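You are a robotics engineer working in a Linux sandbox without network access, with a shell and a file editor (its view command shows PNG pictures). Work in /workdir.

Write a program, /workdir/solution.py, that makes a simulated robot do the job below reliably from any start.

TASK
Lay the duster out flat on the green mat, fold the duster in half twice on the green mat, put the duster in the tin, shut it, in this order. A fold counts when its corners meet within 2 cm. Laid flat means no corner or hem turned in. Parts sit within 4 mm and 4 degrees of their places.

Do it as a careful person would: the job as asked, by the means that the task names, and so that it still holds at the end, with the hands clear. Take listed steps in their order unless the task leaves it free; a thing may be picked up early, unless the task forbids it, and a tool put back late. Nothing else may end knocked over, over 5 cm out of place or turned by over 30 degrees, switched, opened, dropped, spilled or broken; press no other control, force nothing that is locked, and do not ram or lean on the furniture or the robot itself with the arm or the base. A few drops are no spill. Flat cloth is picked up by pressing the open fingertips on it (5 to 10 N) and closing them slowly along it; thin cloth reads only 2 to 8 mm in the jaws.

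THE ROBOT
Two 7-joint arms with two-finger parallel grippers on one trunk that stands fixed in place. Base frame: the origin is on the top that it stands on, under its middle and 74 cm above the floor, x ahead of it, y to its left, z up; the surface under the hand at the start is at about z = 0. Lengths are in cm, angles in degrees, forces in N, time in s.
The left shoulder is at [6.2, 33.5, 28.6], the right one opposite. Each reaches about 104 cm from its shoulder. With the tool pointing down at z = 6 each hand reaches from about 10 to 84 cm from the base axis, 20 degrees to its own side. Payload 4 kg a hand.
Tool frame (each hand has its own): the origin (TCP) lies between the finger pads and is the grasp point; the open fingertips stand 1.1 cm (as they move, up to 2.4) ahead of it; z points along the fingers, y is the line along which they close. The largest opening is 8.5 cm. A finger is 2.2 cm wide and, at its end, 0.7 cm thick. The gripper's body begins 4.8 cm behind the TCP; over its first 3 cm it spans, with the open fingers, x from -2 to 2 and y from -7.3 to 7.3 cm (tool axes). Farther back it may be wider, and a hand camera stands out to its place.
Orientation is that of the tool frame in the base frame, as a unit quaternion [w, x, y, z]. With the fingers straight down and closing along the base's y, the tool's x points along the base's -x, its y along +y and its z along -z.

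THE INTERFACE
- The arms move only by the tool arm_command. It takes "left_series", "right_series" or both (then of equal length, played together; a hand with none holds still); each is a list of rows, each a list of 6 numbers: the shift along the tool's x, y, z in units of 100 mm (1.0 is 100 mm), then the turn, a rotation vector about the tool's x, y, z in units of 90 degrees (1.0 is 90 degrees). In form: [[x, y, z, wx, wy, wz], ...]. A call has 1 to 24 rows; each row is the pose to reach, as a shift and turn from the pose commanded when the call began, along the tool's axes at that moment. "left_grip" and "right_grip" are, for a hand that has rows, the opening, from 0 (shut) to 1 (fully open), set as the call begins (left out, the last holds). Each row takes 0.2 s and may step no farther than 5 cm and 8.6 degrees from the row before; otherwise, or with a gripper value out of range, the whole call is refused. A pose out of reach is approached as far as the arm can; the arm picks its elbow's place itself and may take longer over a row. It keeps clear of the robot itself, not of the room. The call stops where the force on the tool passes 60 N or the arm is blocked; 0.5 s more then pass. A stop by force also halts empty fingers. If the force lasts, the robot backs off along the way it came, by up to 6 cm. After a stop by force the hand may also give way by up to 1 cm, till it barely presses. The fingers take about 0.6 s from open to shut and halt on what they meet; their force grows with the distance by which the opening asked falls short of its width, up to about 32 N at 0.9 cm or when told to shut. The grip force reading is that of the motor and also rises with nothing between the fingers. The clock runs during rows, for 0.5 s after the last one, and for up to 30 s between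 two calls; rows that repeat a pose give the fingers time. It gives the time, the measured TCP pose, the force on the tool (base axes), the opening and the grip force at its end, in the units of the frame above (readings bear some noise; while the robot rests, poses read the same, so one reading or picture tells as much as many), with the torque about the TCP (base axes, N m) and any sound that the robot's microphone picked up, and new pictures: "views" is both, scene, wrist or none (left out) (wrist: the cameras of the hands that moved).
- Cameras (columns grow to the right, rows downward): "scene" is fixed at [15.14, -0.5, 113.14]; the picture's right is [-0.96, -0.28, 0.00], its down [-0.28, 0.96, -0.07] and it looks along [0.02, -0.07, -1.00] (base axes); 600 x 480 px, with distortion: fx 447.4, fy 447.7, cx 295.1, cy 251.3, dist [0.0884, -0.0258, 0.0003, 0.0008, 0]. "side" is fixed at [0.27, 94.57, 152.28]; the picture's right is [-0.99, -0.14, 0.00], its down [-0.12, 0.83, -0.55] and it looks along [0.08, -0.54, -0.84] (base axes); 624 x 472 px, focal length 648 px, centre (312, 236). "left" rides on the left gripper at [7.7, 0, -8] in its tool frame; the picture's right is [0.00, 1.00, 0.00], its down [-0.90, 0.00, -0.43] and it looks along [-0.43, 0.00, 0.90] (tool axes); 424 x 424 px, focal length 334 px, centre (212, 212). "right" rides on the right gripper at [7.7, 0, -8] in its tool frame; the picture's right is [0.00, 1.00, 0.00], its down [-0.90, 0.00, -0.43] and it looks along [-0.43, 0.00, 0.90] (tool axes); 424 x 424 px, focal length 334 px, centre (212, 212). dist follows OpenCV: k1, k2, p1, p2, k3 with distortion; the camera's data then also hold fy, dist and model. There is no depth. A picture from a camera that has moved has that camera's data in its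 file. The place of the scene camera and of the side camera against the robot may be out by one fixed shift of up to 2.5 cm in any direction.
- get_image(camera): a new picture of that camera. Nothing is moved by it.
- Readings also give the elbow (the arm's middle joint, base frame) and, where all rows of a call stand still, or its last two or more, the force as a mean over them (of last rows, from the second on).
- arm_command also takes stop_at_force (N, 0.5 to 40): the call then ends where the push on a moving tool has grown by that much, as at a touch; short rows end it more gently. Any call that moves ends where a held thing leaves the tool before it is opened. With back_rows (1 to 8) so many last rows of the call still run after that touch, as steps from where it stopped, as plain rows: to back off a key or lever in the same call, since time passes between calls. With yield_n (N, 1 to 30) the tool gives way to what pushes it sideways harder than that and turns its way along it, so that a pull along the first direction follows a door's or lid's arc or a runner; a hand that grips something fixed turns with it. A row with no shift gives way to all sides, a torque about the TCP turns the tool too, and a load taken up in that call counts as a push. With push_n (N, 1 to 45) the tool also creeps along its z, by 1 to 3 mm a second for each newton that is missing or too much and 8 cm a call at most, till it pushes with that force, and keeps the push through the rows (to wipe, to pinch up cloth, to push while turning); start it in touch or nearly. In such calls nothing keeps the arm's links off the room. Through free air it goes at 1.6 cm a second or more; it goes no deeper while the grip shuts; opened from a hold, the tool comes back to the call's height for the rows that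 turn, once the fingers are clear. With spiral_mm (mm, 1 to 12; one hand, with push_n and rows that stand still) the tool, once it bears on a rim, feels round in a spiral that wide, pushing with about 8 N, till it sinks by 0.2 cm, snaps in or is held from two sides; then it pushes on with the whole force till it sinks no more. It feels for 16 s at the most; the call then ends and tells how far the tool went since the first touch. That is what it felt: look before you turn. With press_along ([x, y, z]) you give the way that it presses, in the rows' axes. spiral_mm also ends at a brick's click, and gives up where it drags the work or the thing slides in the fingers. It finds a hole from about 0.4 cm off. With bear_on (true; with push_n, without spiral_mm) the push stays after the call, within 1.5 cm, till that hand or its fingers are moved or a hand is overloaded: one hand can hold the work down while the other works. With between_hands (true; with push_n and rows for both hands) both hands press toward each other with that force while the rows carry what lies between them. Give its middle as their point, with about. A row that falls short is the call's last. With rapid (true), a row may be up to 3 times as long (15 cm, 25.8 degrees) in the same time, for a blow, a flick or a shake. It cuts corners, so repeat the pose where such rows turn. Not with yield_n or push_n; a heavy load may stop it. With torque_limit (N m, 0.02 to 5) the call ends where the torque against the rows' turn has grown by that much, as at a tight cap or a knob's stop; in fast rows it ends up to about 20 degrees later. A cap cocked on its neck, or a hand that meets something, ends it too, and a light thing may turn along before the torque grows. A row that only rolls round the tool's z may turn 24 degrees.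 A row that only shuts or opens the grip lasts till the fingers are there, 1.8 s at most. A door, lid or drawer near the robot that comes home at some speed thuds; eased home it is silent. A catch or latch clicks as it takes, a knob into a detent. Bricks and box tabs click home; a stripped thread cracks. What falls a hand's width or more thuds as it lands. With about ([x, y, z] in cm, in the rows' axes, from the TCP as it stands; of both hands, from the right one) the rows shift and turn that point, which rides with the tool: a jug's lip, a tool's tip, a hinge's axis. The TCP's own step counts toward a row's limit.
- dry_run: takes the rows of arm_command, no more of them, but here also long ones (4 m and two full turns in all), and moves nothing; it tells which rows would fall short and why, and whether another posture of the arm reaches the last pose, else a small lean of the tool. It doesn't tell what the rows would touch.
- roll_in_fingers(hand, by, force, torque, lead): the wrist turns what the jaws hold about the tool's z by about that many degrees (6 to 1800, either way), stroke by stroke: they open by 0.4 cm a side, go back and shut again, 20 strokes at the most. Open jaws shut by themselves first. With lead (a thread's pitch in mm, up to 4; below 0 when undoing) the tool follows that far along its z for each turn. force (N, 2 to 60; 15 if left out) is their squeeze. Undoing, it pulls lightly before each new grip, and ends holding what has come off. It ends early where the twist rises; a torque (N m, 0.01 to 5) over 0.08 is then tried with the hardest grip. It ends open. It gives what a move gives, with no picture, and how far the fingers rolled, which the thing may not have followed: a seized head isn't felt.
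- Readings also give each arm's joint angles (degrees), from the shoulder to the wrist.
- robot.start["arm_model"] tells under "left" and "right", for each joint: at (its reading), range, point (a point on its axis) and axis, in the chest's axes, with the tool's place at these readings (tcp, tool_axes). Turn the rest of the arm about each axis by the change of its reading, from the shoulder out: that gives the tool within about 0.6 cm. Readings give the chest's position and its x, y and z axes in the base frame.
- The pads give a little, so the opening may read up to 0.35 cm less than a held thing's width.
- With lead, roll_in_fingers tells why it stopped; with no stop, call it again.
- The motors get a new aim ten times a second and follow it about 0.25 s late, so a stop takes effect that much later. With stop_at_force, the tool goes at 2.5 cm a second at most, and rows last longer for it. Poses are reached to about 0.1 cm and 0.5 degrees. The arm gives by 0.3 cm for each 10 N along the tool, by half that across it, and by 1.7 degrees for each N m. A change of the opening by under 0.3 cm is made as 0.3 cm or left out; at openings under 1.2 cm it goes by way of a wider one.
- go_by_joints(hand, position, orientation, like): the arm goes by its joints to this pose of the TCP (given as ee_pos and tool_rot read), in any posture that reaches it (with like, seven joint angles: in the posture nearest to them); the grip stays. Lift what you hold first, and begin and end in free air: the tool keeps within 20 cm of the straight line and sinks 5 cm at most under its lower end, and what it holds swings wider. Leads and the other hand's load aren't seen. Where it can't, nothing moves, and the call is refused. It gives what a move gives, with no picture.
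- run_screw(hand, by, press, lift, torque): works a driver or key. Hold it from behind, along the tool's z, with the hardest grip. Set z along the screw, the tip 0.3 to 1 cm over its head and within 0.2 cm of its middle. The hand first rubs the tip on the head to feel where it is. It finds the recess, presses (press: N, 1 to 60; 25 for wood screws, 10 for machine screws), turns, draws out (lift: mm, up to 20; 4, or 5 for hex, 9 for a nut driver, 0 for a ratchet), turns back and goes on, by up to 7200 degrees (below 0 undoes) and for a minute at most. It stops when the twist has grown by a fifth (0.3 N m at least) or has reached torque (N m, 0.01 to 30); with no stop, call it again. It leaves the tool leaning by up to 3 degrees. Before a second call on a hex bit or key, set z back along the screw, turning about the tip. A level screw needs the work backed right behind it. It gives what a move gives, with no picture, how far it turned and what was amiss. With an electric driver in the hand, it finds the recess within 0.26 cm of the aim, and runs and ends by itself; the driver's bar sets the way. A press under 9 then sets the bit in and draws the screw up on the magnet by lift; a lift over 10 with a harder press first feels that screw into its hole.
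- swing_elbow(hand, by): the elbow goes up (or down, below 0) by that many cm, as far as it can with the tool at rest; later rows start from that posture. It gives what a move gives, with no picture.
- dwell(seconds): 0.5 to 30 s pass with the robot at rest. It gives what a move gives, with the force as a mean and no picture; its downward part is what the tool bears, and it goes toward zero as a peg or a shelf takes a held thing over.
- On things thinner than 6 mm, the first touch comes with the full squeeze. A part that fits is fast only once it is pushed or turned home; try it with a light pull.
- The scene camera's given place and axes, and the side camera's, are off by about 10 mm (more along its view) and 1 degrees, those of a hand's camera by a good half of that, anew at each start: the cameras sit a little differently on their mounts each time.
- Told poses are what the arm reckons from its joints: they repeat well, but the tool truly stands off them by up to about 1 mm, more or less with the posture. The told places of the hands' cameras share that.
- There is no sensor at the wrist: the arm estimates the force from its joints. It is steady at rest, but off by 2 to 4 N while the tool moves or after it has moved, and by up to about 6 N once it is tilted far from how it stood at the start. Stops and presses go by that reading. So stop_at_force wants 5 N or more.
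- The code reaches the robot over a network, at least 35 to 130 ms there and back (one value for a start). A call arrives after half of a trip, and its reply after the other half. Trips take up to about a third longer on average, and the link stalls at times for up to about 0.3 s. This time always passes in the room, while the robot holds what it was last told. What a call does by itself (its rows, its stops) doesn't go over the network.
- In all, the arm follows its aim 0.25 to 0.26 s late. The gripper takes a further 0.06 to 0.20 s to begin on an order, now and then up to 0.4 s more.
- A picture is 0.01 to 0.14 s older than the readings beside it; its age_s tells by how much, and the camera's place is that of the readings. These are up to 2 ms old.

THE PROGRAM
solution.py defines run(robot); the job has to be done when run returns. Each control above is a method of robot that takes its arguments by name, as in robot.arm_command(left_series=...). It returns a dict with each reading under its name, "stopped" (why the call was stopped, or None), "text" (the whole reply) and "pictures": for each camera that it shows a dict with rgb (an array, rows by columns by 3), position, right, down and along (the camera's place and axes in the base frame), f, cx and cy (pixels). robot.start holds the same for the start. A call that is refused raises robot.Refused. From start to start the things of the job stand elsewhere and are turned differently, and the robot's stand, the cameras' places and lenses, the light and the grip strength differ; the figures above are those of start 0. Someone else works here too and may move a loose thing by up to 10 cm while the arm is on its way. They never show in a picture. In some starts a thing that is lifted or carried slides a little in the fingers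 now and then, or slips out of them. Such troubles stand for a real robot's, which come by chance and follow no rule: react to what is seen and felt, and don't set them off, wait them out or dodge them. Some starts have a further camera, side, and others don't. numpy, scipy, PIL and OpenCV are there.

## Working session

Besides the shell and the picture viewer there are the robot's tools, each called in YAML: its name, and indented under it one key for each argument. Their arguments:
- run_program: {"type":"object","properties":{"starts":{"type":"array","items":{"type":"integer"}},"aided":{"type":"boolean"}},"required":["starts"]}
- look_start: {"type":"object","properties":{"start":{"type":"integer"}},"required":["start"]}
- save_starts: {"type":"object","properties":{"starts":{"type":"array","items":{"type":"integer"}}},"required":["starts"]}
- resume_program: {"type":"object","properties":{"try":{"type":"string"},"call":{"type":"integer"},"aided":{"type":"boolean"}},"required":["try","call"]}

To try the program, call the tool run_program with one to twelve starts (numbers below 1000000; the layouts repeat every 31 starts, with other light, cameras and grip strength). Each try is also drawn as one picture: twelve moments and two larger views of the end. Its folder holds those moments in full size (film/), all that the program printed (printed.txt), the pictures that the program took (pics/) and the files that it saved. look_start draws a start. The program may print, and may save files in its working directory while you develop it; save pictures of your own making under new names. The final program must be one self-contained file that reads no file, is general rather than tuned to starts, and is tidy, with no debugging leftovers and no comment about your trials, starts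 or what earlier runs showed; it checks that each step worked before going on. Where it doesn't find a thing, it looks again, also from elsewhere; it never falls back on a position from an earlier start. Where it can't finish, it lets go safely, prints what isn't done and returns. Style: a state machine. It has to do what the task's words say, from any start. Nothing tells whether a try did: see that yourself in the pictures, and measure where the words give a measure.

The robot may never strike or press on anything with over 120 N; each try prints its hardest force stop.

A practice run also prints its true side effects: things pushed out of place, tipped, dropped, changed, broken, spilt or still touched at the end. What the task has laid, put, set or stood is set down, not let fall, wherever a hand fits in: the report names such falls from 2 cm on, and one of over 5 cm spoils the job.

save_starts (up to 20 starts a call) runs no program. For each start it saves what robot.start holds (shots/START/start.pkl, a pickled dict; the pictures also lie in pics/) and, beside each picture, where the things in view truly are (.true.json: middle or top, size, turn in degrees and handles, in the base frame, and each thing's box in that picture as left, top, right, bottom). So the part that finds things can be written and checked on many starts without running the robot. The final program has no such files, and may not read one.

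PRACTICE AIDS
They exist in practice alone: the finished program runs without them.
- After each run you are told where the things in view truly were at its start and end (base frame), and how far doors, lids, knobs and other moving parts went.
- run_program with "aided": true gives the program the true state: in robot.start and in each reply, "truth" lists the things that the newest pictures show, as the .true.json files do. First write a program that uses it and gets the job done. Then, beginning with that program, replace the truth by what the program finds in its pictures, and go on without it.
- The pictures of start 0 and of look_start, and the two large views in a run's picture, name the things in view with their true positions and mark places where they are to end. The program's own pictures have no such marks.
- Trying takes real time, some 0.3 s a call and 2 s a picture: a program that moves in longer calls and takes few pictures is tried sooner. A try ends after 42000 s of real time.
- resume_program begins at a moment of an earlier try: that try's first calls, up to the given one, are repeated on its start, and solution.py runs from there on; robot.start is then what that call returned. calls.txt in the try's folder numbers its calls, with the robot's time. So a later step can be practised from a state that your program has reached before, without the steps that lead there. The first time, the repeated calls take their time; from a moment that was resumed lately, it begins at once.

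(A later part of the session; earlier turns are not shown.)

```bash
cd /workdir; cat dev/arms.py dev/eyes.py
```

```text
# ---------------------------------------------------------------- arms

MIRROR = {"left": np.ones(7), "right": np.array([-1, 1, -1, 1, -1, 1, -1])}
JOINT_LIMITS = np.array([175, 126, 175, 145, 175, 117, 175])
ELBOW_ROOM = 14.0
SWING_HEIGHT = 16.0


class Trouble(Exception):
    """A step did not go as planned."""


class Arms:
    """Moves both hands through poses given in the base frame."""

    def __init__(self, robot):
        self.robot, self.reading = robot, robot.start
        self.boxes, self.shut = [], dict.fromkeys(HANDS, False)

    def tcp(self, hand):
        w, x, y, z = self.reading[hand + "_tool_rot"]
        return np.array(self.reading[hand + "_ee_pos"], float), Rot.from_quat([x, y, z, w]).as_matrix()

    def width(self, hand):
        return self.reading[hand + "_grip_width"]

    def holds(self, hand):
        """Whether the fingers are shut on something."""
        return self.shut[hand] and self.width(hand) > 0.015

    def force(self, hand):
        return np.array(self.reading[hand + "_wrist_force"], float)

    def angles(self, hand):
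        return self.reading[hand + "_joint angles"] * MIRROR[hand]

    def where(self, hand):
        """The hand's pose, with its yaw counted the way the last joint has turned."""
        place, rot = self.tcp(hand)
        p = pose(place + TCP_TO_TIP * rot[:, 2], place[2] + TCP_TO_TIP * rot[2, 2], 0,
                 np.degrees(np.arccos(np.clip(-rot[2, 2], -1, 1))), heading(-rot[:, 2]))
        p[3] = heading((lean_matrix(p[None])[0].T @ rot)[:, 0])
        p[3] += 360 * np.round((posture(hand, p)[0][0, 6] - self.angles(hand)[6]) / 360)
        return p

    def balls(self, hand):
        return arm_balls(hand, self.where(hand), self.reading[hand + "_elbow"])

    def trace(self, routes, step=3.5, turn=7.5):
        """Evenly spaced poses from where the hands are through their waypoints."""
        ways = {h: [self.where(h)] + list(np.atleast_2d(r)) for h, r in routes.items()}
        legs = max(map(len, ways.values()))
        ways = np.array([w + w[-1:] * (legs - len(w)) for w in ways.values()])
        rows = []
        for a, b in zip(ways.swapaxes(0, 1)[:-1], ways.swapaxes(0, 1)[1:]):
            lean = np.linalg.norm(np.vstack([a, b])[:, 4:], axis=1).max()
            spin = np.linalg.norm((b - a)[:, 3:], axis=1).max() * (1 + lean / 220)
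            shift = np.linalg.norm((b - a)[:, :3], axis=1).max() + TCP_TO_TIP * np.radians(spin) / 2
            n = int(np.ceil(max(shift / step, spin / turn, 1)))
            rows += [a + (b - a) * k / n for k in range(1, n + 1)]
        return dict(zip(routes, np.array(rows).swapaxes(0, 1)))

    def series(self, hand, poses):
        place, rot = self.tcp(hand)
        places, rots = frames(poses)
        turns = Rot.from_matrix(rot.T @ rots).as_rotvec(degrees=True)
        return np.c_[(places - place) @ rot / 10, turns / 90].tolist()

    def play(self, rows, grip=None, views="none", **options):
        """Runs rows of poses, in as many calls as they need; False if a call was stopped."""
        count = len(next(iter(rows.values())))
        self.shut.update({h: opening == 0 for h, opening in (grip or {}).items()})
        for part in np.array_split(np.arange(count), -(-count // 24)):
            call = {h + "_series": self.series(h, r[part]) for h, r in rows.items()}
            call.update({h + "_grip": opening / FULL_OPENING for h, opening in (grip or {}).items()})
            self.reading = self.robot.arm_command(views=views if part[-1] == count - 1 else "none", **call, **options)
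            stopped = self.reading["stopped"] or ""
            self.shut.update({h: False for h in rows if "thing left the tool" in stopped and h + " hand" in stopped})
            if stopped or "out of reach" in self.reading["text"]:
                return False
        return True

    def move(self, routes, step=3.5, turn=7.5, **options):
        return self.play(self.trace(routes, step, turn), **options)

    def hold(self, hands, rows, **options):
        return self.play({h: np.tile(self.where(h), (rows, 1)) for h in hands}, **options)

    def margin(self, rows):
        """Smallest gap (cm) along rows of poses; near joint limits count as small gaps."""
        balls = {h: arm_balls(h, rows[h]) if h in rows else self.balls(h) for h in HANDS}
        gaps = [ball_gap(balls["left"], balls["right"])]
        for hand, poses in rows.items():
            gaps += [clearance(hand, poses, self.boxes), 1 + joint_margin(hand, poses) / 3]
        return np.min(gaps, axis=0)

    def steer(self, routes, fixed_end=True, step=2.5):
        """Poses along the routes, with the hands leaned and turned where they lack room."""
        plain = {h: np.vstack([self.where(h), r]) for h, r in self.trace(routes, step, 7.5).items()}
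        rows = dict(plain)
        for mind_other in (False, True):
            for hand in rows:
                other = arm_balls(OTHER[hand], rows[OTHER[hand]]) if OTHER[hand] in rows else self.balls(OTHER[hand])
                if OTHER[hand] in rows and not mind_other:
                    other = None
                if room_for(hand, rows[hand], self.boxes, other)[2:].min(initial=np.inf) < SAFE_GAP - 0.7:
                    rows[hand] = swerve(hand, plain[hand], self.boxes, other, fixed_end)
        return {h: r[1:] for h, r in rows.items()}

    def set_posture(self, hand, p):
        """Takes the arm to pose p with its elbow straight up."""
        place, rot = frames(p)
        angles = posture(hand, p)[0][0] * MIRROR[hand]
        x, y, z, w = Rot.from_matrix(rot[0]).as_quat()
        self.reading = self.robot.go_by_joints(hand=hand, position=place[0].tolist(),
                                               orientation=[float(w), float(x), float(y), float(z)],
                                               like=angles.tolist())

    def touch(self, hand, p, force=5):
        """Lowers a hand toward pose p till it meets something; False if it meets nothing."""
        return not self.move({hand: p}, step=0.5, stop_at_force=force)

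    def press(self, hand, poses, push, **options):
        """Runs rows of poses with the hand pushing straight down."""
        return self.play({hand: np.array(poses)}, push_n=float(np.clip(push, 2, 40)),
                         press_along=(-self.tcp(hand)[1][2]).tolist(), **options)

    def bear_on(self, hand, p, opening, push):
        """Sets the fingertips on what lies at pose p; gives the force reading that stands for no push."""
        self.move({hand: [p + 4 * UP, p + UP]}, step=2.5, grip={hand: opening})
        zero = np.clip(self.force(hand)[2], -1, 4)
        self.touch(hand, p - 1.6 * UP)
        self.press(hand, [self.where(hand)] * 2, zero + push)
        return zero

    def pinch(self, hand, p, opening, push, inward=None, ledge=0.0):
        """Presses the open fingertips down at pose p and closes them along what they stand on.

        If inward is given, the finger on that side pins the layers and the other pushes their edges up to it.
        To keep that finger lower by the ledge of a thick fold, the hand tilts more and more as the jaws close.
        """
        def close(width, force, shift):
            here = self.where(hand)
            tilt = max(np.degrees(ledge / (max(width, 1.4) + FINGER)) + here[4:] @ across, 0) if ledge else 0
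            self.press(hand, [here + np.r_[shift, 0, 0, -tilt * across]] * 3, zero + force, grip={hand: width})

        zero, across, stages = self.bear_on(hand, p, opening, push), np.zeros(2), 1
        if inward is not None:
            across, stages = unit(inward), round((opening - 1.4) / 0.7)
        if ledge:
            close(opening, push, 0.25 * across)
        for width in np.linspace(opening, 1.4, stages + 1)[1:]:
            close(width, push, across * (opening - 1.4) / stages / 2)
        close(0.5, 4, 0.3 * across)
        close(0, 3, 0.15 * unit(p[3]))
        self.hold([hand], 1)
        self.move({hand: self.where(hand) + 0.6 * UP})
        return self.holds(hand)

    def glide(self, routes, fixed_end=True, step=3.5, **options):
        """Moves along routes with the hands leaned as they need; a way without room is refused."""
        rows = self.trace(self.steer(routes, fixed_end, step), 4.4, 7.9)
        if self.margin(rows)[2:].min(initial=np.inf) < -1.0:
            raise Trouble("there is no room for the arms")
        return self.play(rows, **options)

    def strain(self, hand, poses):
        """Whether the elbow would come near a wall along poses, and whether it would stray from being straight up."""
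        angles, elbows = foresee(hand, self.angles(hand), poses)
        _, lift, roll, *_ = angles[-1]
        return (min(box.gap(elbows).min() for box in self.boxes) < ELBOW_ROOM,
                abs(roll) > np.clip(25 + 1.5 * lift, 25, 70) or (abs(angles) > JOINT_LIMITS - 2).any())

    def swing(self, hand, goal, **options):
        """Takes an empty hand to a pose by the arm's joints, which sets the elbow straight again."""
        def room(stops):
            centres, radii = swept_balls(hand, np.vstack([self.angles(hand), posture(hand, stops)[0]]))
            gaps = [(box.gap(centres) - radii).min() for box in self.boxes]
            return min(2.0, *gaps, *room_for(hand, stops, self.boxes, self.balls(OTHER[hand]))[:-1])

        start = self.where(hand)
        if start[2] < SWING_HEIGHT - 1:
            self.glide({hand: start + UP * (SWING_HEIGHT - start[2])}, fixed_end=False)
        end = goal + UP * max(SWING_HEIGHT - goal[2], 0)
        middle = (self.where(hand) + end) / 2
        stops = max([[end]] + [[middle + pose((x, 0), z, 0), end] for z in (4, 14) for x in (0, 8, -8)], key=room)
        if room(stops) < 0:
            return False
        try:
            for stop in stops:
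                self.set_posture(hand, stop)
        except self.robot.Refused:
            return False
        return self.glide({hand: goal}, **options)

    def way(self, hand, goal, height=11.0):
        """Rows from a hand to a pose, over what stands on the table and round the robot."""
        start = self.where(hand)
        near = dist(start[:2], goal[:2]) < 7
        rise, drop = (p + UP * max(0 if near else height - p[2], 0) for p in (start, goal))
        middle, best = (rise + drop) / 2, None
        for x, y, z in ((0, 0, 0), (10, 0, 6), (20, 0, 8), (10, -12, 6), (10, 12, 6), (0, 0, 16)):
            route = [rise, middle + [x, y, z, 0, 0, 0], drop, goal]
            route = [b for a, b in zip([start] + route, route) if dist(a, b) > 0.01] or [goal]
            rows = self.trace(self.steer({hand: route}, step=4.0), 4.4, 7.9)
            gaps = self.margin(rows)
            merit = gaps[1:].min(initial=SAFE_GAP) - min(gaps[0], gaps[-1], SAFE_GAP)
            if best is None or merit > best[0]:
                best = merit, rows if gaps[1:].min(initial=SAFE_GAP) > -1.0 else None
            if merit > -1.2:
                break
        return best[1]

    def travel(self, hand, goal, **options):
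        """Takes an empty hand to a pose."""
        rows = self.way(hand, goal)
        if rows and not any(self.strain(hand, rows[hand])) and self.play(rows, **options):
            return
        if not self.swing(hand, goal, **options):
            rows = self.way(hand, goal)
            if not rows or self.strain(hand, rows[hand])[0] or not self.play(rows, **options):
                raise Trouble(f"the {hand} hand does not get through")


# ---------------------------------------------------------------- looking

class Eyes:
    """Takes pictures, from wherever a thing can be seen best."""

    def __init__(self, robot, arms):
        self.robot, self.arms = robot, arms
        self.gains = {name: white_gains(p["rgb"]) for name, p in robot.start["pictures"].items()}
        self.fixes = {name: np.zeros(6) for name in self.gains}

    def hiding(self, but=None):
        """Balls round the robot's parts, except for one hand."""
        parts = [FIXED_BALLS]
        for hand in HANDS:
            centres, radii = self.arms.balls(hand)
            first = len(HAND_BALLS) if hand == but else 0
            parts.append((centres[0, first:], radii[first:]))
        return np.vstack([c for c, _ in parts]), np.hstack([r for _, r in parts])

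    def snap(self, camera, close=False):
        if camera in HANDS:
            self.arms.hold([camera], 1, views="wrist")
            picture, opening = self.arms.reading["pictures"][camera], self.arms.width(camera)
        else:
            picture, opening = self.robot.get_image(camera=camera)["pictures"][camera], None
        return Sight(picture, self.gains[camera], self.fixes[camera], ((), ()) if close else self.hiding(camera), opening)

    def viewpoint(self, hand, xy, height, reach, yaw=None):
        """The pose from which a hand's camera best sees a round place on the table."""
        poses = np.array([pose((0, 0), 0, y, lean, y) for y in range(0, 360, 15) for lean in (-32, -20, -8, 4, 16)])
        tcp, rot = frames(poses)
        eye, aim = tcp + rot @ CAMERA_PLACE, rot @ CAMERA_AIM
        wanted = np.r_[xy[:2], 0] + aim * height / aim[:, 2:]
        poses[:, :3] = wanted - eye
        poses = unwound(hand, poses)
        ring = np.array([np.r_[xy[:2] + reach * unit(a), 0] for a in range(0, 360, 30)])
        other = self.arms.balls(OTHER[hand])
        centres, radii = np.vstack([FIXED_BALLS[0], other[0][0]]), np.r_[FIXED_BALLS[1], other[1]]
        hidden = [np.mean([(rod_distance(centres, e, p) < radii).any() for p in ring]) for e in wanted]
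        here = self.arms.where(hand)
        turn = abs(poses[:, 3] - here[3]) / 150 if yaw is None else abs(nearest(poses[:, 3], yaw) - yaw) / 30
        cost = (2 * np.maximum(SAFE_GAP + 1 - room_for(hand, poses, self.arms.boxes, other), 0) + turn
                + 3 * np.array(hidden) + np.degrees(np.arccos(-aim[:, 2])) / 20
                + np.maximum(abs(posture(hand, poses)[0][:, 6]) - 130, 0) / 10)
        return poses[cost.argmin()]

    def look(self, hand, xy, height, reach=10.0, yaw=None):
        self.arms.travel(hand, self.viewpoint(hand, xy, height, reach, yaw), grip={hand: FULL_OPENING})
        return self.snap(hand)
```

```bash
cd /workdir; cat dev/scene.py dev/hands.py
```

```text
# ---------------------------------------------------------------- the things

PARK = {"left": pose((20, 62), 31, 60), "right": pose((46, -36), 24, 0)}
ROOM = [Rect((115, 0), 0, (100, 400), 200), Rect((0, -111), 0, (400, 100), 200), Rect((50, 92), 0, (28, 100), 32)]
SEARCH = np.array([(36, -20), (42, 4), (30, -40), (18, -14), (24, 18)], float)
TIN_SIDE, TIN_HEIGHT, TIN_WALL = 18.6, 5.0, 0.5
LID_HEIGHT = 1.5


class Scene:
    """Finds the things and keeps where they were last seen."""

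    def __init__(self, arms, eyes):
        self.arms, self.eyes = arms, eyes
        self.mat = self.tin = self.lid = self.duster = None
        self.mind()

    def mind(self, *boxes):
        """Sets which boxes the arms keep clear of, besides the room."""
        self.arms.boxes = ROOM + list(boxes)

    def park(self, hand):
        if dist(self.arms.where(hand)[:3], PARK[hand][:3]) > 2:
            self.arms.travel(hand, unwound(hand, PARK[hand]))

    def overview(self, colour, least):
        """A colour's largest patch on the work top, from the fixed camera, if need be with the arms aside."""
        for aside in ((), HANDS):
            for hand in aside:
                self.park(hand)
            chart = Chart([self.eyes.snap("scene")], colour, (25, -10), 48, 0.5).keep_largest(2.0)
            if chart.area > least:
                return chart
        return None

    def find_mat(self):
        """Finds the mat, and by it how the hand cameras sit on their mounts."""
        seen = self.overview("green", 700)
        if seen is None:
            raise Trouble("the mat is not in sight")
        rough = bounding(seen.rim, 0.2)
        corner = max(rough.corners(), key=lambda c: c[0] - c[1])
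        near = corner + (rough.centre - corner) * 0.35
        views = {"left": ((near, 32, 8, -140), (near, 26, 8, 50), (rough.centre, 56, 18, -40)),
                 "right": ((rough.centre, 56, 18, 70), (near, 26, 8, -30), (near, 32, 8, 170))}
        sights = []
        for hand, places in views.items():
            self.park(OTHER[hand])
            sights += [(hand, self.eyes.look(hand, *place)) for place in places]
        wide = Chart([sights[2][1], sights[3][1]], "green", rough.centre, 35, 0.4).keep_largest(1.5)
        if wide.area < 700:
            raise Trouble("the mat is not in sight")
        mat, fixes = calibrate(sights, bounding(wide.rim, 0.2))
        self.mat = mat.facing(0)
        self.eyes.fixes.update(fixes)

    def find_boxes(self):
        """Finds the tin and its lid, from as many places as that takes."""
        self.park("left")
        sights = []
        for place in SEARCH:
            sights.append(self.eyes.look("right", place, 62, 20))
            found = {knob: square for square, knob in find_squares(sights, TIN_SIDE, (30, -15), 45, 0.45)}
            if len(found) == 2:
                self.tin, self.lid = fit_box(sights, found[False], TIN_HEIGHT)[0], fit_box(sights, found[True], LID_HEIGHT)[0]
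                return self.mind(self.tin, self.lid)
        raise Trouble("the tin and its lid are not both in sight")

    def measure(self, box):
        """Looks closely at a box that was seen before, and follows it if it has been moved."""
        self.park("left")
        for turn in (None, None, 120):
            sight = self.eyes.look("right", box.centre, 32 + box.top, 12, turn and self.arms.where("right")[3] + turn)
            before = box.centre
            if self.follow(box, [sight]) > 0.6 and dist(box.centre, before) < 4:
                return sight
        self.find_boxes()
        raise Trouble("the tin or its lid was not where it had been")

    def find_knob(self):
        """The place of the lid's knob, however the lid lies, as seen from straight above."""
        self.park("left")
        for place in ((self.tin.centre + self.lid.centre) / 2, self.tin.centre, self.lid.centre, *SEARCH):
            for height, reach in ((56, 28), (32, 9)):
                place = place if place is None else knob_in(self.eyes.look("right", place, height, reach / 2), place, reach)
            if place is not None:
                return place
        raise Trouble("the lid is not in sight")

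    @staticmethod
    def follow(box, sights):
        """Fits a box's place to sights; gives the share of its outline that they bear out."""
        guesses = [box] + [square for square, _ in find_squares(sights, TIN_SIDE, box.centre, 13, 0.15)[:1]]
        fit, share = max((fit_box(sights, guess, box.top) for guess in guesses), key=lambda f: f[1])
        if share > 0.25:
            box.centre, box.yaw = fit.centre, nearest(fit.yaw, box.yaw, 90)
        return share

    def find_duster(self):
        """The duster's outline, from as many places as it takes to see nearly all of it."""
        if self.duster is None:
            seen = self.overview("yellow", 40)
            self.duster = SEARCH[0] if seen is None else seen.rim.mean(0)
        hand = "left" if self.duster[1] < -8 and self.duster[0] < 25 else "right"
        self.park(OTHER[hand])
        sights, places = [], list(SEARCH)
        while len(sights) < 3 and places:
            yaw = self.arms.where(hand)[3] + 110 if sights else None
            sights.append(self.eyes.look(hand, self.duster, 48, 16, yaw))
            outline = Outline(sights, self.duster, 30)
            if outline.area < 60:
                sights, self.duster = [], places.pop(0)
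                continue
            self.duster = outline.centre
            if outline.open.mean() > 0.95:
                break
        if not sights:
            self.duster = None
            raise Trouble("the duster is not in sight")
        return outline

    def support(self, xy):
        """The height of what cloth lies on at a place."""
        return self.lid.top if self.lid.outside(xy) < 1 else 0.0


# ---------------------------------------------------------------- taking hold of cloth

# How far in from the edge the fingers stand, their opening and push, by how much the ridge that they gather is
# turned from the inward direction, and how far along that ridge they are set off. Two fingers on the cloth gather
# its top layer alone; to gather all, one stands on the mat beside it, lower by the layers' thickness. The hand may be
# turned by up to the leeway where it lacks room.
Pinch = namedtuple("Pinch", "depth opening push askew aside layers ledge leeway", defaults=[0, 0.0, 0.0, 0.0, 24])
ON_TOP = Pinch(3.0, 3.6, 7.5)
AT_HEM = Pinch(2.0, 3.6, 7.5)
AT_CORNER = Pinch(1.7, 4.0, 7.0, 45, 3.7, leeway=10)
AT_CREASE = Pinch(1.1, 3.6, 7.5, 90, layers=0.25)
AT_PACKET = Pinch(1.7, 5.2, 13.0, 90, layers=0.62, ledge=0.5)
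PRESSING = Pinch(4.0, 0.6, 5.0, leeway=66)
LEANS = np.array([pose((0, 0), 0, 0, lean, toward) for lean in (12, 26) for toward in range(0, 360, 45)] + [0 * UP])
# The hand that takes an edge by its faces: how far it reaches in, its opening, its tilt about the edge, its lean along
# it, and its roll while it goes in under the raised corner.
SCOOP_DEPTH, SCOOP_OPENING, SCOOP_TILT, SCOOP_LEAN, SCOOP_ROLL = 3.5, 7.0, -45.0, 15.0, 32.0
# How far from the crease it goes in, where it begins to comb the layers out, and the slots that it closes to for that.
SCOOP_ENTRY, COMB_START, COMB_SLOTS = 4.8, 6.8, (0.7, 0.5, 0.38)
# Its depth, height and tilt on the way in, and on the way out if it has got nothing.
ENTRY_PATH = ((-13, 9, -12), (-4, 2.5, -38), (-1.5, 1.3, SCOOP_TILT), (SCOOP_DEPTH, 1.3, SCOOP_TILT))
EXIT_PATH = ((-1, 1.5, -42), (-3, 5, -30), (-3, 11, 0))
# The hand that raises the corner: how far from the crease it pinches, and how it turns and leans to make way.
RAISE_ASIDE, RAISE_TURN, RAISE_LEAN = 0.9, -25.0, np.array([34.0, -14.0])
# Its distance from the edge and from the crease, its height, and the share of that turn and lean.
RAISE_PATH = ((2.8, 1.1, 2.5, 0.3), (3.3, 1.5, 4.3, 0.65), (4.0, 2.0, 6.0, 1))
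LOWER_PATH = ((3.3, 1.6, 4.6, 1), (2.8, 1.1, 2.6, 1))
LEAVE_PATH = ((5, 0.5, 5.5, 1), (9, -1, 12, 0.7))


def edge_on(place, z, inward, opening, tilt, roll=0.0):
    """The pose of the right hand, tilted about an edge, that has its outer fingertip at a place and height."""
    along, way = np.r_[unit(inward - 90), 0], np.r_[unit(inward), 0]
    turns = Rot.from_rotvec([-tilt * along, SCOOP_LEAN * way, roll * UP[:3]], degrees=True)
    side, across, body = (turns[0] * turns[1] * turns[2]).apply([along, way, UP[:3]])
    drawn_back = FINGER_LINK - np.sqrt(FINGER_LINK**2 - max(opening / 2 - FINGER, 0)**2)
    middle = np.r_[place, z] + opening / 2 * across - drawn_back * body
    p = pose(middle, middle[2], 0, np.degrees(np.arccos(body[2])), heading(body))
    p[3] = heading(lean_matrix(p[None])[0].T @ side)
    return unwound("right", p)


class Hands:
    """The ways in which a hand takes, carries and lets go of cloth."""

    def __init__(self, arms, eyes, scene):
        self.arms, self.eyes, self.scene = arms, eyes, scene
        self.wary = True

    def options(self, hand, tip, pinch, later=()):
        """Poses with both fingertips level for a pinch at a tip, the best first, and their costs.

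        later holds the (place, turn) pairs that the hand is to go on to.
        """
        axis = tip.inward + pinch.askew
        spot = tip.place + pinch.depth * unit(tip.inward) + pinch.aside * unit(axis)
        twists = np.linspace(-pinch.leeway, pinch.leeway, 5 if pinch.leeway > 10 else 3)
        side, twist, lean = np.array(list(product((0, 180), twists, range(-22, 33, 6)))).T
        heights = 0.3 + self.scene.support(spot) + 1.1 * np.sin(np.radians(abs(lean)))
        poses = unwound(hand, [pose(spot, z, axis + s + t, l, axis + t) for z, s, t, l in zip(heights, side, twist, lean)])
        room = np.minimum(room_for(hand, poses, self.arms.boxes), room_for(hand, poses + 9 * UP, self.arms.boxes) + 1)
        cost = (twist / max(pinch.leeway, 24))**2 + (lean / 14)**2 + (pinch.aside > 0) * (np.minimum(lean, 0) / 6)**2
        cost = cost + 2 * np.maximum(1.5 - room, 0)**2
        for (xy, turn), yaw in product(later, np.unique(poses[:, 3])):
            ends = pose(xy, 2.5, yaw + turn) + LEANS
            cramped = max(2 - room_for(hand, ends, self.arms.boxes).max(), 0)
            cost[poses[:, 3] == yaw] += (roll_excess(hand, xy, yaw + turn) / 8)**2 + cramped**2 / 2
        return poses[cost.argsort()], np.sort(cost)

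    def nearer_hand(self, tip, pinch, later, rather):
        """The hand that can best work alone at a tip, its pose there and the cost of that."""
        best = {hand: [column[0] for column in self.options(hand, tip, pinch, later)] for hand in HANDS}
        hand = min(HANDS, key=lambda h: best[h][1] + 2 * (h != rather))
        return hand, *best[hand]

    def hover(self, hand, p, opening):
        """Takes the hand over pose p, with its camera nearly above the fingertips' place, and looks."""
        over = np.array([p + pose(-back * unit(p[3]), 11, 0) for back in (5, 2.5, 0)])
        room = room_for(hand, over, self.arms.boxes, self.arms.balls(OTHER[hand]))
        self.arms.travel(hand, over[np.minimum(room, 1.5).argmax()], grip={hand: opening})
        return Outline([self.eyes.snap(hand, close=True)], p[:2], 9)

    def compare(self, close, outline):
        """Gives a step up if the duster has been moved since it was planned, but not twice running."""
        self.wary = not (self.wary and close.differs(outline))
        if not self.wary:
            raise Trouble("the duster is not where it was")

    def take(self, hand, p, tip, pinch, outline):
        """Looks again at a tip of the outline and pinches the cloth there."""
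        for attempt in range(3):
            close = self.hover(hand, p, pinch.opening)
            again = close.tip_near(tip.place, 2.5) if tip.quality > 0 else None
            if again is not None:
                p = p + pose(again.place - tip.place, 0, 0)
                tip = again
            elif attempt == 0 and not self.arms.holds(OTHER[hand]):
                self.compare(close, outline)
            if self.arms.pinch(hand, p, pinch.opening, pinch.push + attempt):
                return
            self.back_off(hand, p, tip.inward, pinch.opening)
            p, pinch = p + pose(0.8 * unit(tip.inward), 0, 0), pinch._replace(opening=pinch.opening + 0.5)
        raise Trouble("the duster does not come into the fingers")

    def take_layers(self, hand, inside, inward, pinch, outline):
        """Pinches all layers at a fold, which lies straight outward from a place inside the outline."""
        def upon(seen):
            spot = seen.rim_toward(inside, inward + 180) + pinch.depth * unit(inward)
            tilt = np.degrees(pinch.layers / (pinch.opening + FINGER))
            return unwound(hand, pose(spot, 0.5, inward - 90, tilt, inward + 180))

        p, least = upon(outline), 0.7 * pinch.layers - 0.13
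        for attempt in range(4):
            close = self.hover(hand, p, pinch.opening)
            if attempt == 0:
                self.compare(close, outline)
            p = upon(close) if close.area > 20 else p
            if self.arms.pinch(hand, p, pinch.opening, pinch.push, inward, pinch.ledge) and self.arms.width(hand) > least:
                return
            self.back_off(hand, p, inward, pinch.opening)
            pinch = pinch._replace(depth=pinch.depth + 0.1, opening=pinch.opening + 0.2)
        raise Trouble("the duster does not come into the fingers")

    def back_off(self, hand, p, inward, opening):
        """Lets go after a pinch at pose p, stroking outward what it has pushed in."""
        self.arms.hold([hand], 2, grip={hand: opening})
        self.arms.move({hand: [p + UP, p + pose(-2 * unit(inward), 1, 0), p + 6 * UP]}, step=1.5)

    def scoop(self, outline, shape, aside):
        """Takes all layers at a shape's near edge by their faces, so far aside of its crease; gives the edge's place.

        The left hand raises the crease's corner. The right goes in beneath it and slides along under the edge.
        """
        def reaching(aside, depth=SCOOP_DEPTH, z=1.3, opening=SCOOP_OPENING, tilt=SCOOP_TILT, roll=0):
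            return edge_on(corner + depth * way + aside * side, z, shape.yaw, opening, tilt, roll)

        def raising(path):
            return [np.r_[corner + depth * way + off * side, z, yaw + share * RAISE_TURN, share * RAISE_LEAN @ shape.axes()]
                    for depth, off, z, share in path]

        def close(aside, *widths):
            for width in widths:
                arms.play({"right": np.tile(reaching(aside, opening=max(width, 0.3)), (3, 1))}, grip={"right": width})

        def comb():
            close(COMB_START, 4.5, 2.5)
            for slot in COMB_SLOTS:
                arms.move({"right": reaching(COMB_START, opening=1.3)}, step=1.2, grip={"right": 1.3})
                close(COMB_START, slot)
                arms.move({"right": reaching(aside, opening=slot)}, step=0.6, stop_at_force=8)
                arms.hold(["right"], 2, grip={"right": 1.3})

        arms, (way, side) = self.arms, shape.axes()
        edge = outline.rim_toward(shape.at(0, aside - FOLDED / 2), shape.yaw + 180)
        corner = edge - aside * side
        entry = [reaching(SCOOP_ENTRY, depth, z, tilt=tilt, roll=SCOOP_ROLL) for depth, z, tilt in ENTRY_PATH]
        arms.travel("right", entry[0], grip={"right": SCOOP_OPENING})
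        self.take_layers("left", corner + 6 * way + RAISE_ASIDE * side, shape.yaw, AT_CREASE, outline)
        yaw = arms.where("left")[3]
        self.make_sure(arms.move({"left": raising(RAISE_PATH)}, step=1.0, turn=4), "left")
        under = (arms.move({"right": entry[1:3]}, step=2.0, stop_at_force=15)
                 and arms.move({"right": entry[3]}, step=1.0, stop_at_force=15))
        slide = [reaching((SCOOP_ENTRY + COMB_START) / 2, roll=0.6 * SCOOP_ROLL), reaching(COMB_START, roll=7)]
        arms.move({"left": raising(LOWER_PATH), "right": slide if under else entry[0]}, step=0.8, turn=4)
        if under:
            comb()
        arms.hold(["left"], 2, grip={"left": 2.4})
        arms.move({"left": raising(LEAVE_PATH)})
        if under:
            close(aside, 0)
        self.scene.park("left")
        if not arms.holds("right") or arms.width("right") < 0.15:
            if under:
                close(aside, 2.5)
                arms.move({"right": [reaching(aside, depth, z, 2.5, tilt) for depth, z, tilt in EXIT_PATH]}, step=1.2)
            raise Trouble("the duster's edge does not come between the fingers")
        return edge

    def make_sure(self, arrived, *hands):
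        """Makes sure that hands which carry the duster have arrived and still hold it."""
        if not all(self.arms.holds(hand) for hand in hands):
            raise Trouble("the duster slipped out of the fingers")
        if not arrived:
            raise Trouble("the hands were stopped on their way")

    def carry(self, routes, step=2.5, **options):
        self.make_sure(self.arms.glide(routes, fixed_end=False, step=step, **options), *routes)

    def lift(self, *hands):
        self.arms.glide({hand: self.arms.where(hand) + 10 * UP for hand in hands}, fixed_end=False)


class Pair:
    """Both hands holding the duster, on a line that runs from the right hand to the left."""

    def __init__(self, hands, tips, pinches, later):
        """Plans the grips; later holds, by hand, the (place, turn) pairs that it is to go on to."""
        self.hands, self.arms, self.tips, self.pinches = hands, hands.arms, tips, pinches
        self.along = nearest(heading(tips["left"].place - tips["right"].place), 45)
        (lefts, left_cost), (rights, right_cost) = (hands.options(h, tips[h], pinches[h], later[h]) for h in HANDS)
        i, k, apart = np.indices((10, 10, 3)).reshape(3, -1) * [[1], [1], [12]]
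        leaning = rights[k] + np.outer(apart, pose((0, 0), 0, 0, 1, self.along + 180))
        gaps = [ball_gap(arm_balls("left", lefts[i] + z * UP), arm_balls("right", leaning)) for z in (0, 9)]
        cramped = np.maximum(1.5 - np.min(gaps + [room_for("right", leaning, self.arms.boxes) + 1], axis=0), 0)
        cost = left_cost[i] + right_cost[k] + 2 * cramped**2 + (apart / 16)**2
        best = cost.argmin()
        self.cost, self.apart, self.poses = cost[best], apart[best], {"left": lefts[i[best]], "right": rights[k[best]]}

    def take(self, outline):
        arms = self.arms
        self.hands.scene.park("left")
        self.hands.take("right", self.poses["right"], self.tips["right"], self.pinches["right"], outline)
        self.hands.carry({"right": arms.where("right") + pose((0, 0), 0.4, 0, self.apart, self.along + 180)})
        self.hands.take("left", self.poses["left"], self.tips["left"], self.pinches["left"], outline)
        left, right = (arms.where(hand) for hand in HANDS)
        self.middle, self.span = (left + right)[:2] / 2, dist(left[:2], right[:2])
        self.along = nearest(heading((left - right)[:2]), self.along)
        self.yaws = {"left": left[3] - self.along, "right": right[3] - self.along}
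        self.apart = np.clip(1.5 * (20 - self.span), 0, 16)

    def routes(self, stops):
        """Poses for stops of (middle, height, heading of the line, lean to its left)."""
        return {hand: [pose(middle + side * self.span / 2 * unit(along), z, along + self.yaws[hand], lean, along + 90)
                       + pose((0, 0), 0, 0, side * self.apart, along) for middle, z, along, lean in stops]
                for hand, side in (("left", 1), ("right", -1))}

    def go(self, stops, **options):
        self.hands.carry(self.routes(stops), **options)
        self.middle, _, self.along, _ = stops[-1]

    def stretch(self, most):
        """Draws the hands apart till the cloth between them is taut."""
        goal = self.arms.where("left") + pose((most - self.span) * unit(self.along), 0, 0)
        self.arms.move({"left": goal}, step=0.35, stop_at_force=5)
        self.span = dist(*(self.arms.where(hand)[:2] for hand in HANDS))
        self.apart = np.clip(1.5 * (20 - self.span), 0, 16)

    def release(self, ahead=0.0):
        """Opens the fingers a little, strokes the freed edge down to the line's left and lifts the hands."""
        self.arms.hold(HANDS, 3, grip=dict.fromkeys(HANDS, 2.3))
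        if ahead:
            way = unit(self.along + 90)
            self.arms.glide({hand: [self.arms.where(hand) * (1 - UP) + pose(d * way, z, 0) for d, z in ((1.5, 1.0), (ahead, 0.7))]
                             for hand in HANDS}, fixed_end=False, step=1.2)
        self.hands.lift(*HANDS)
```

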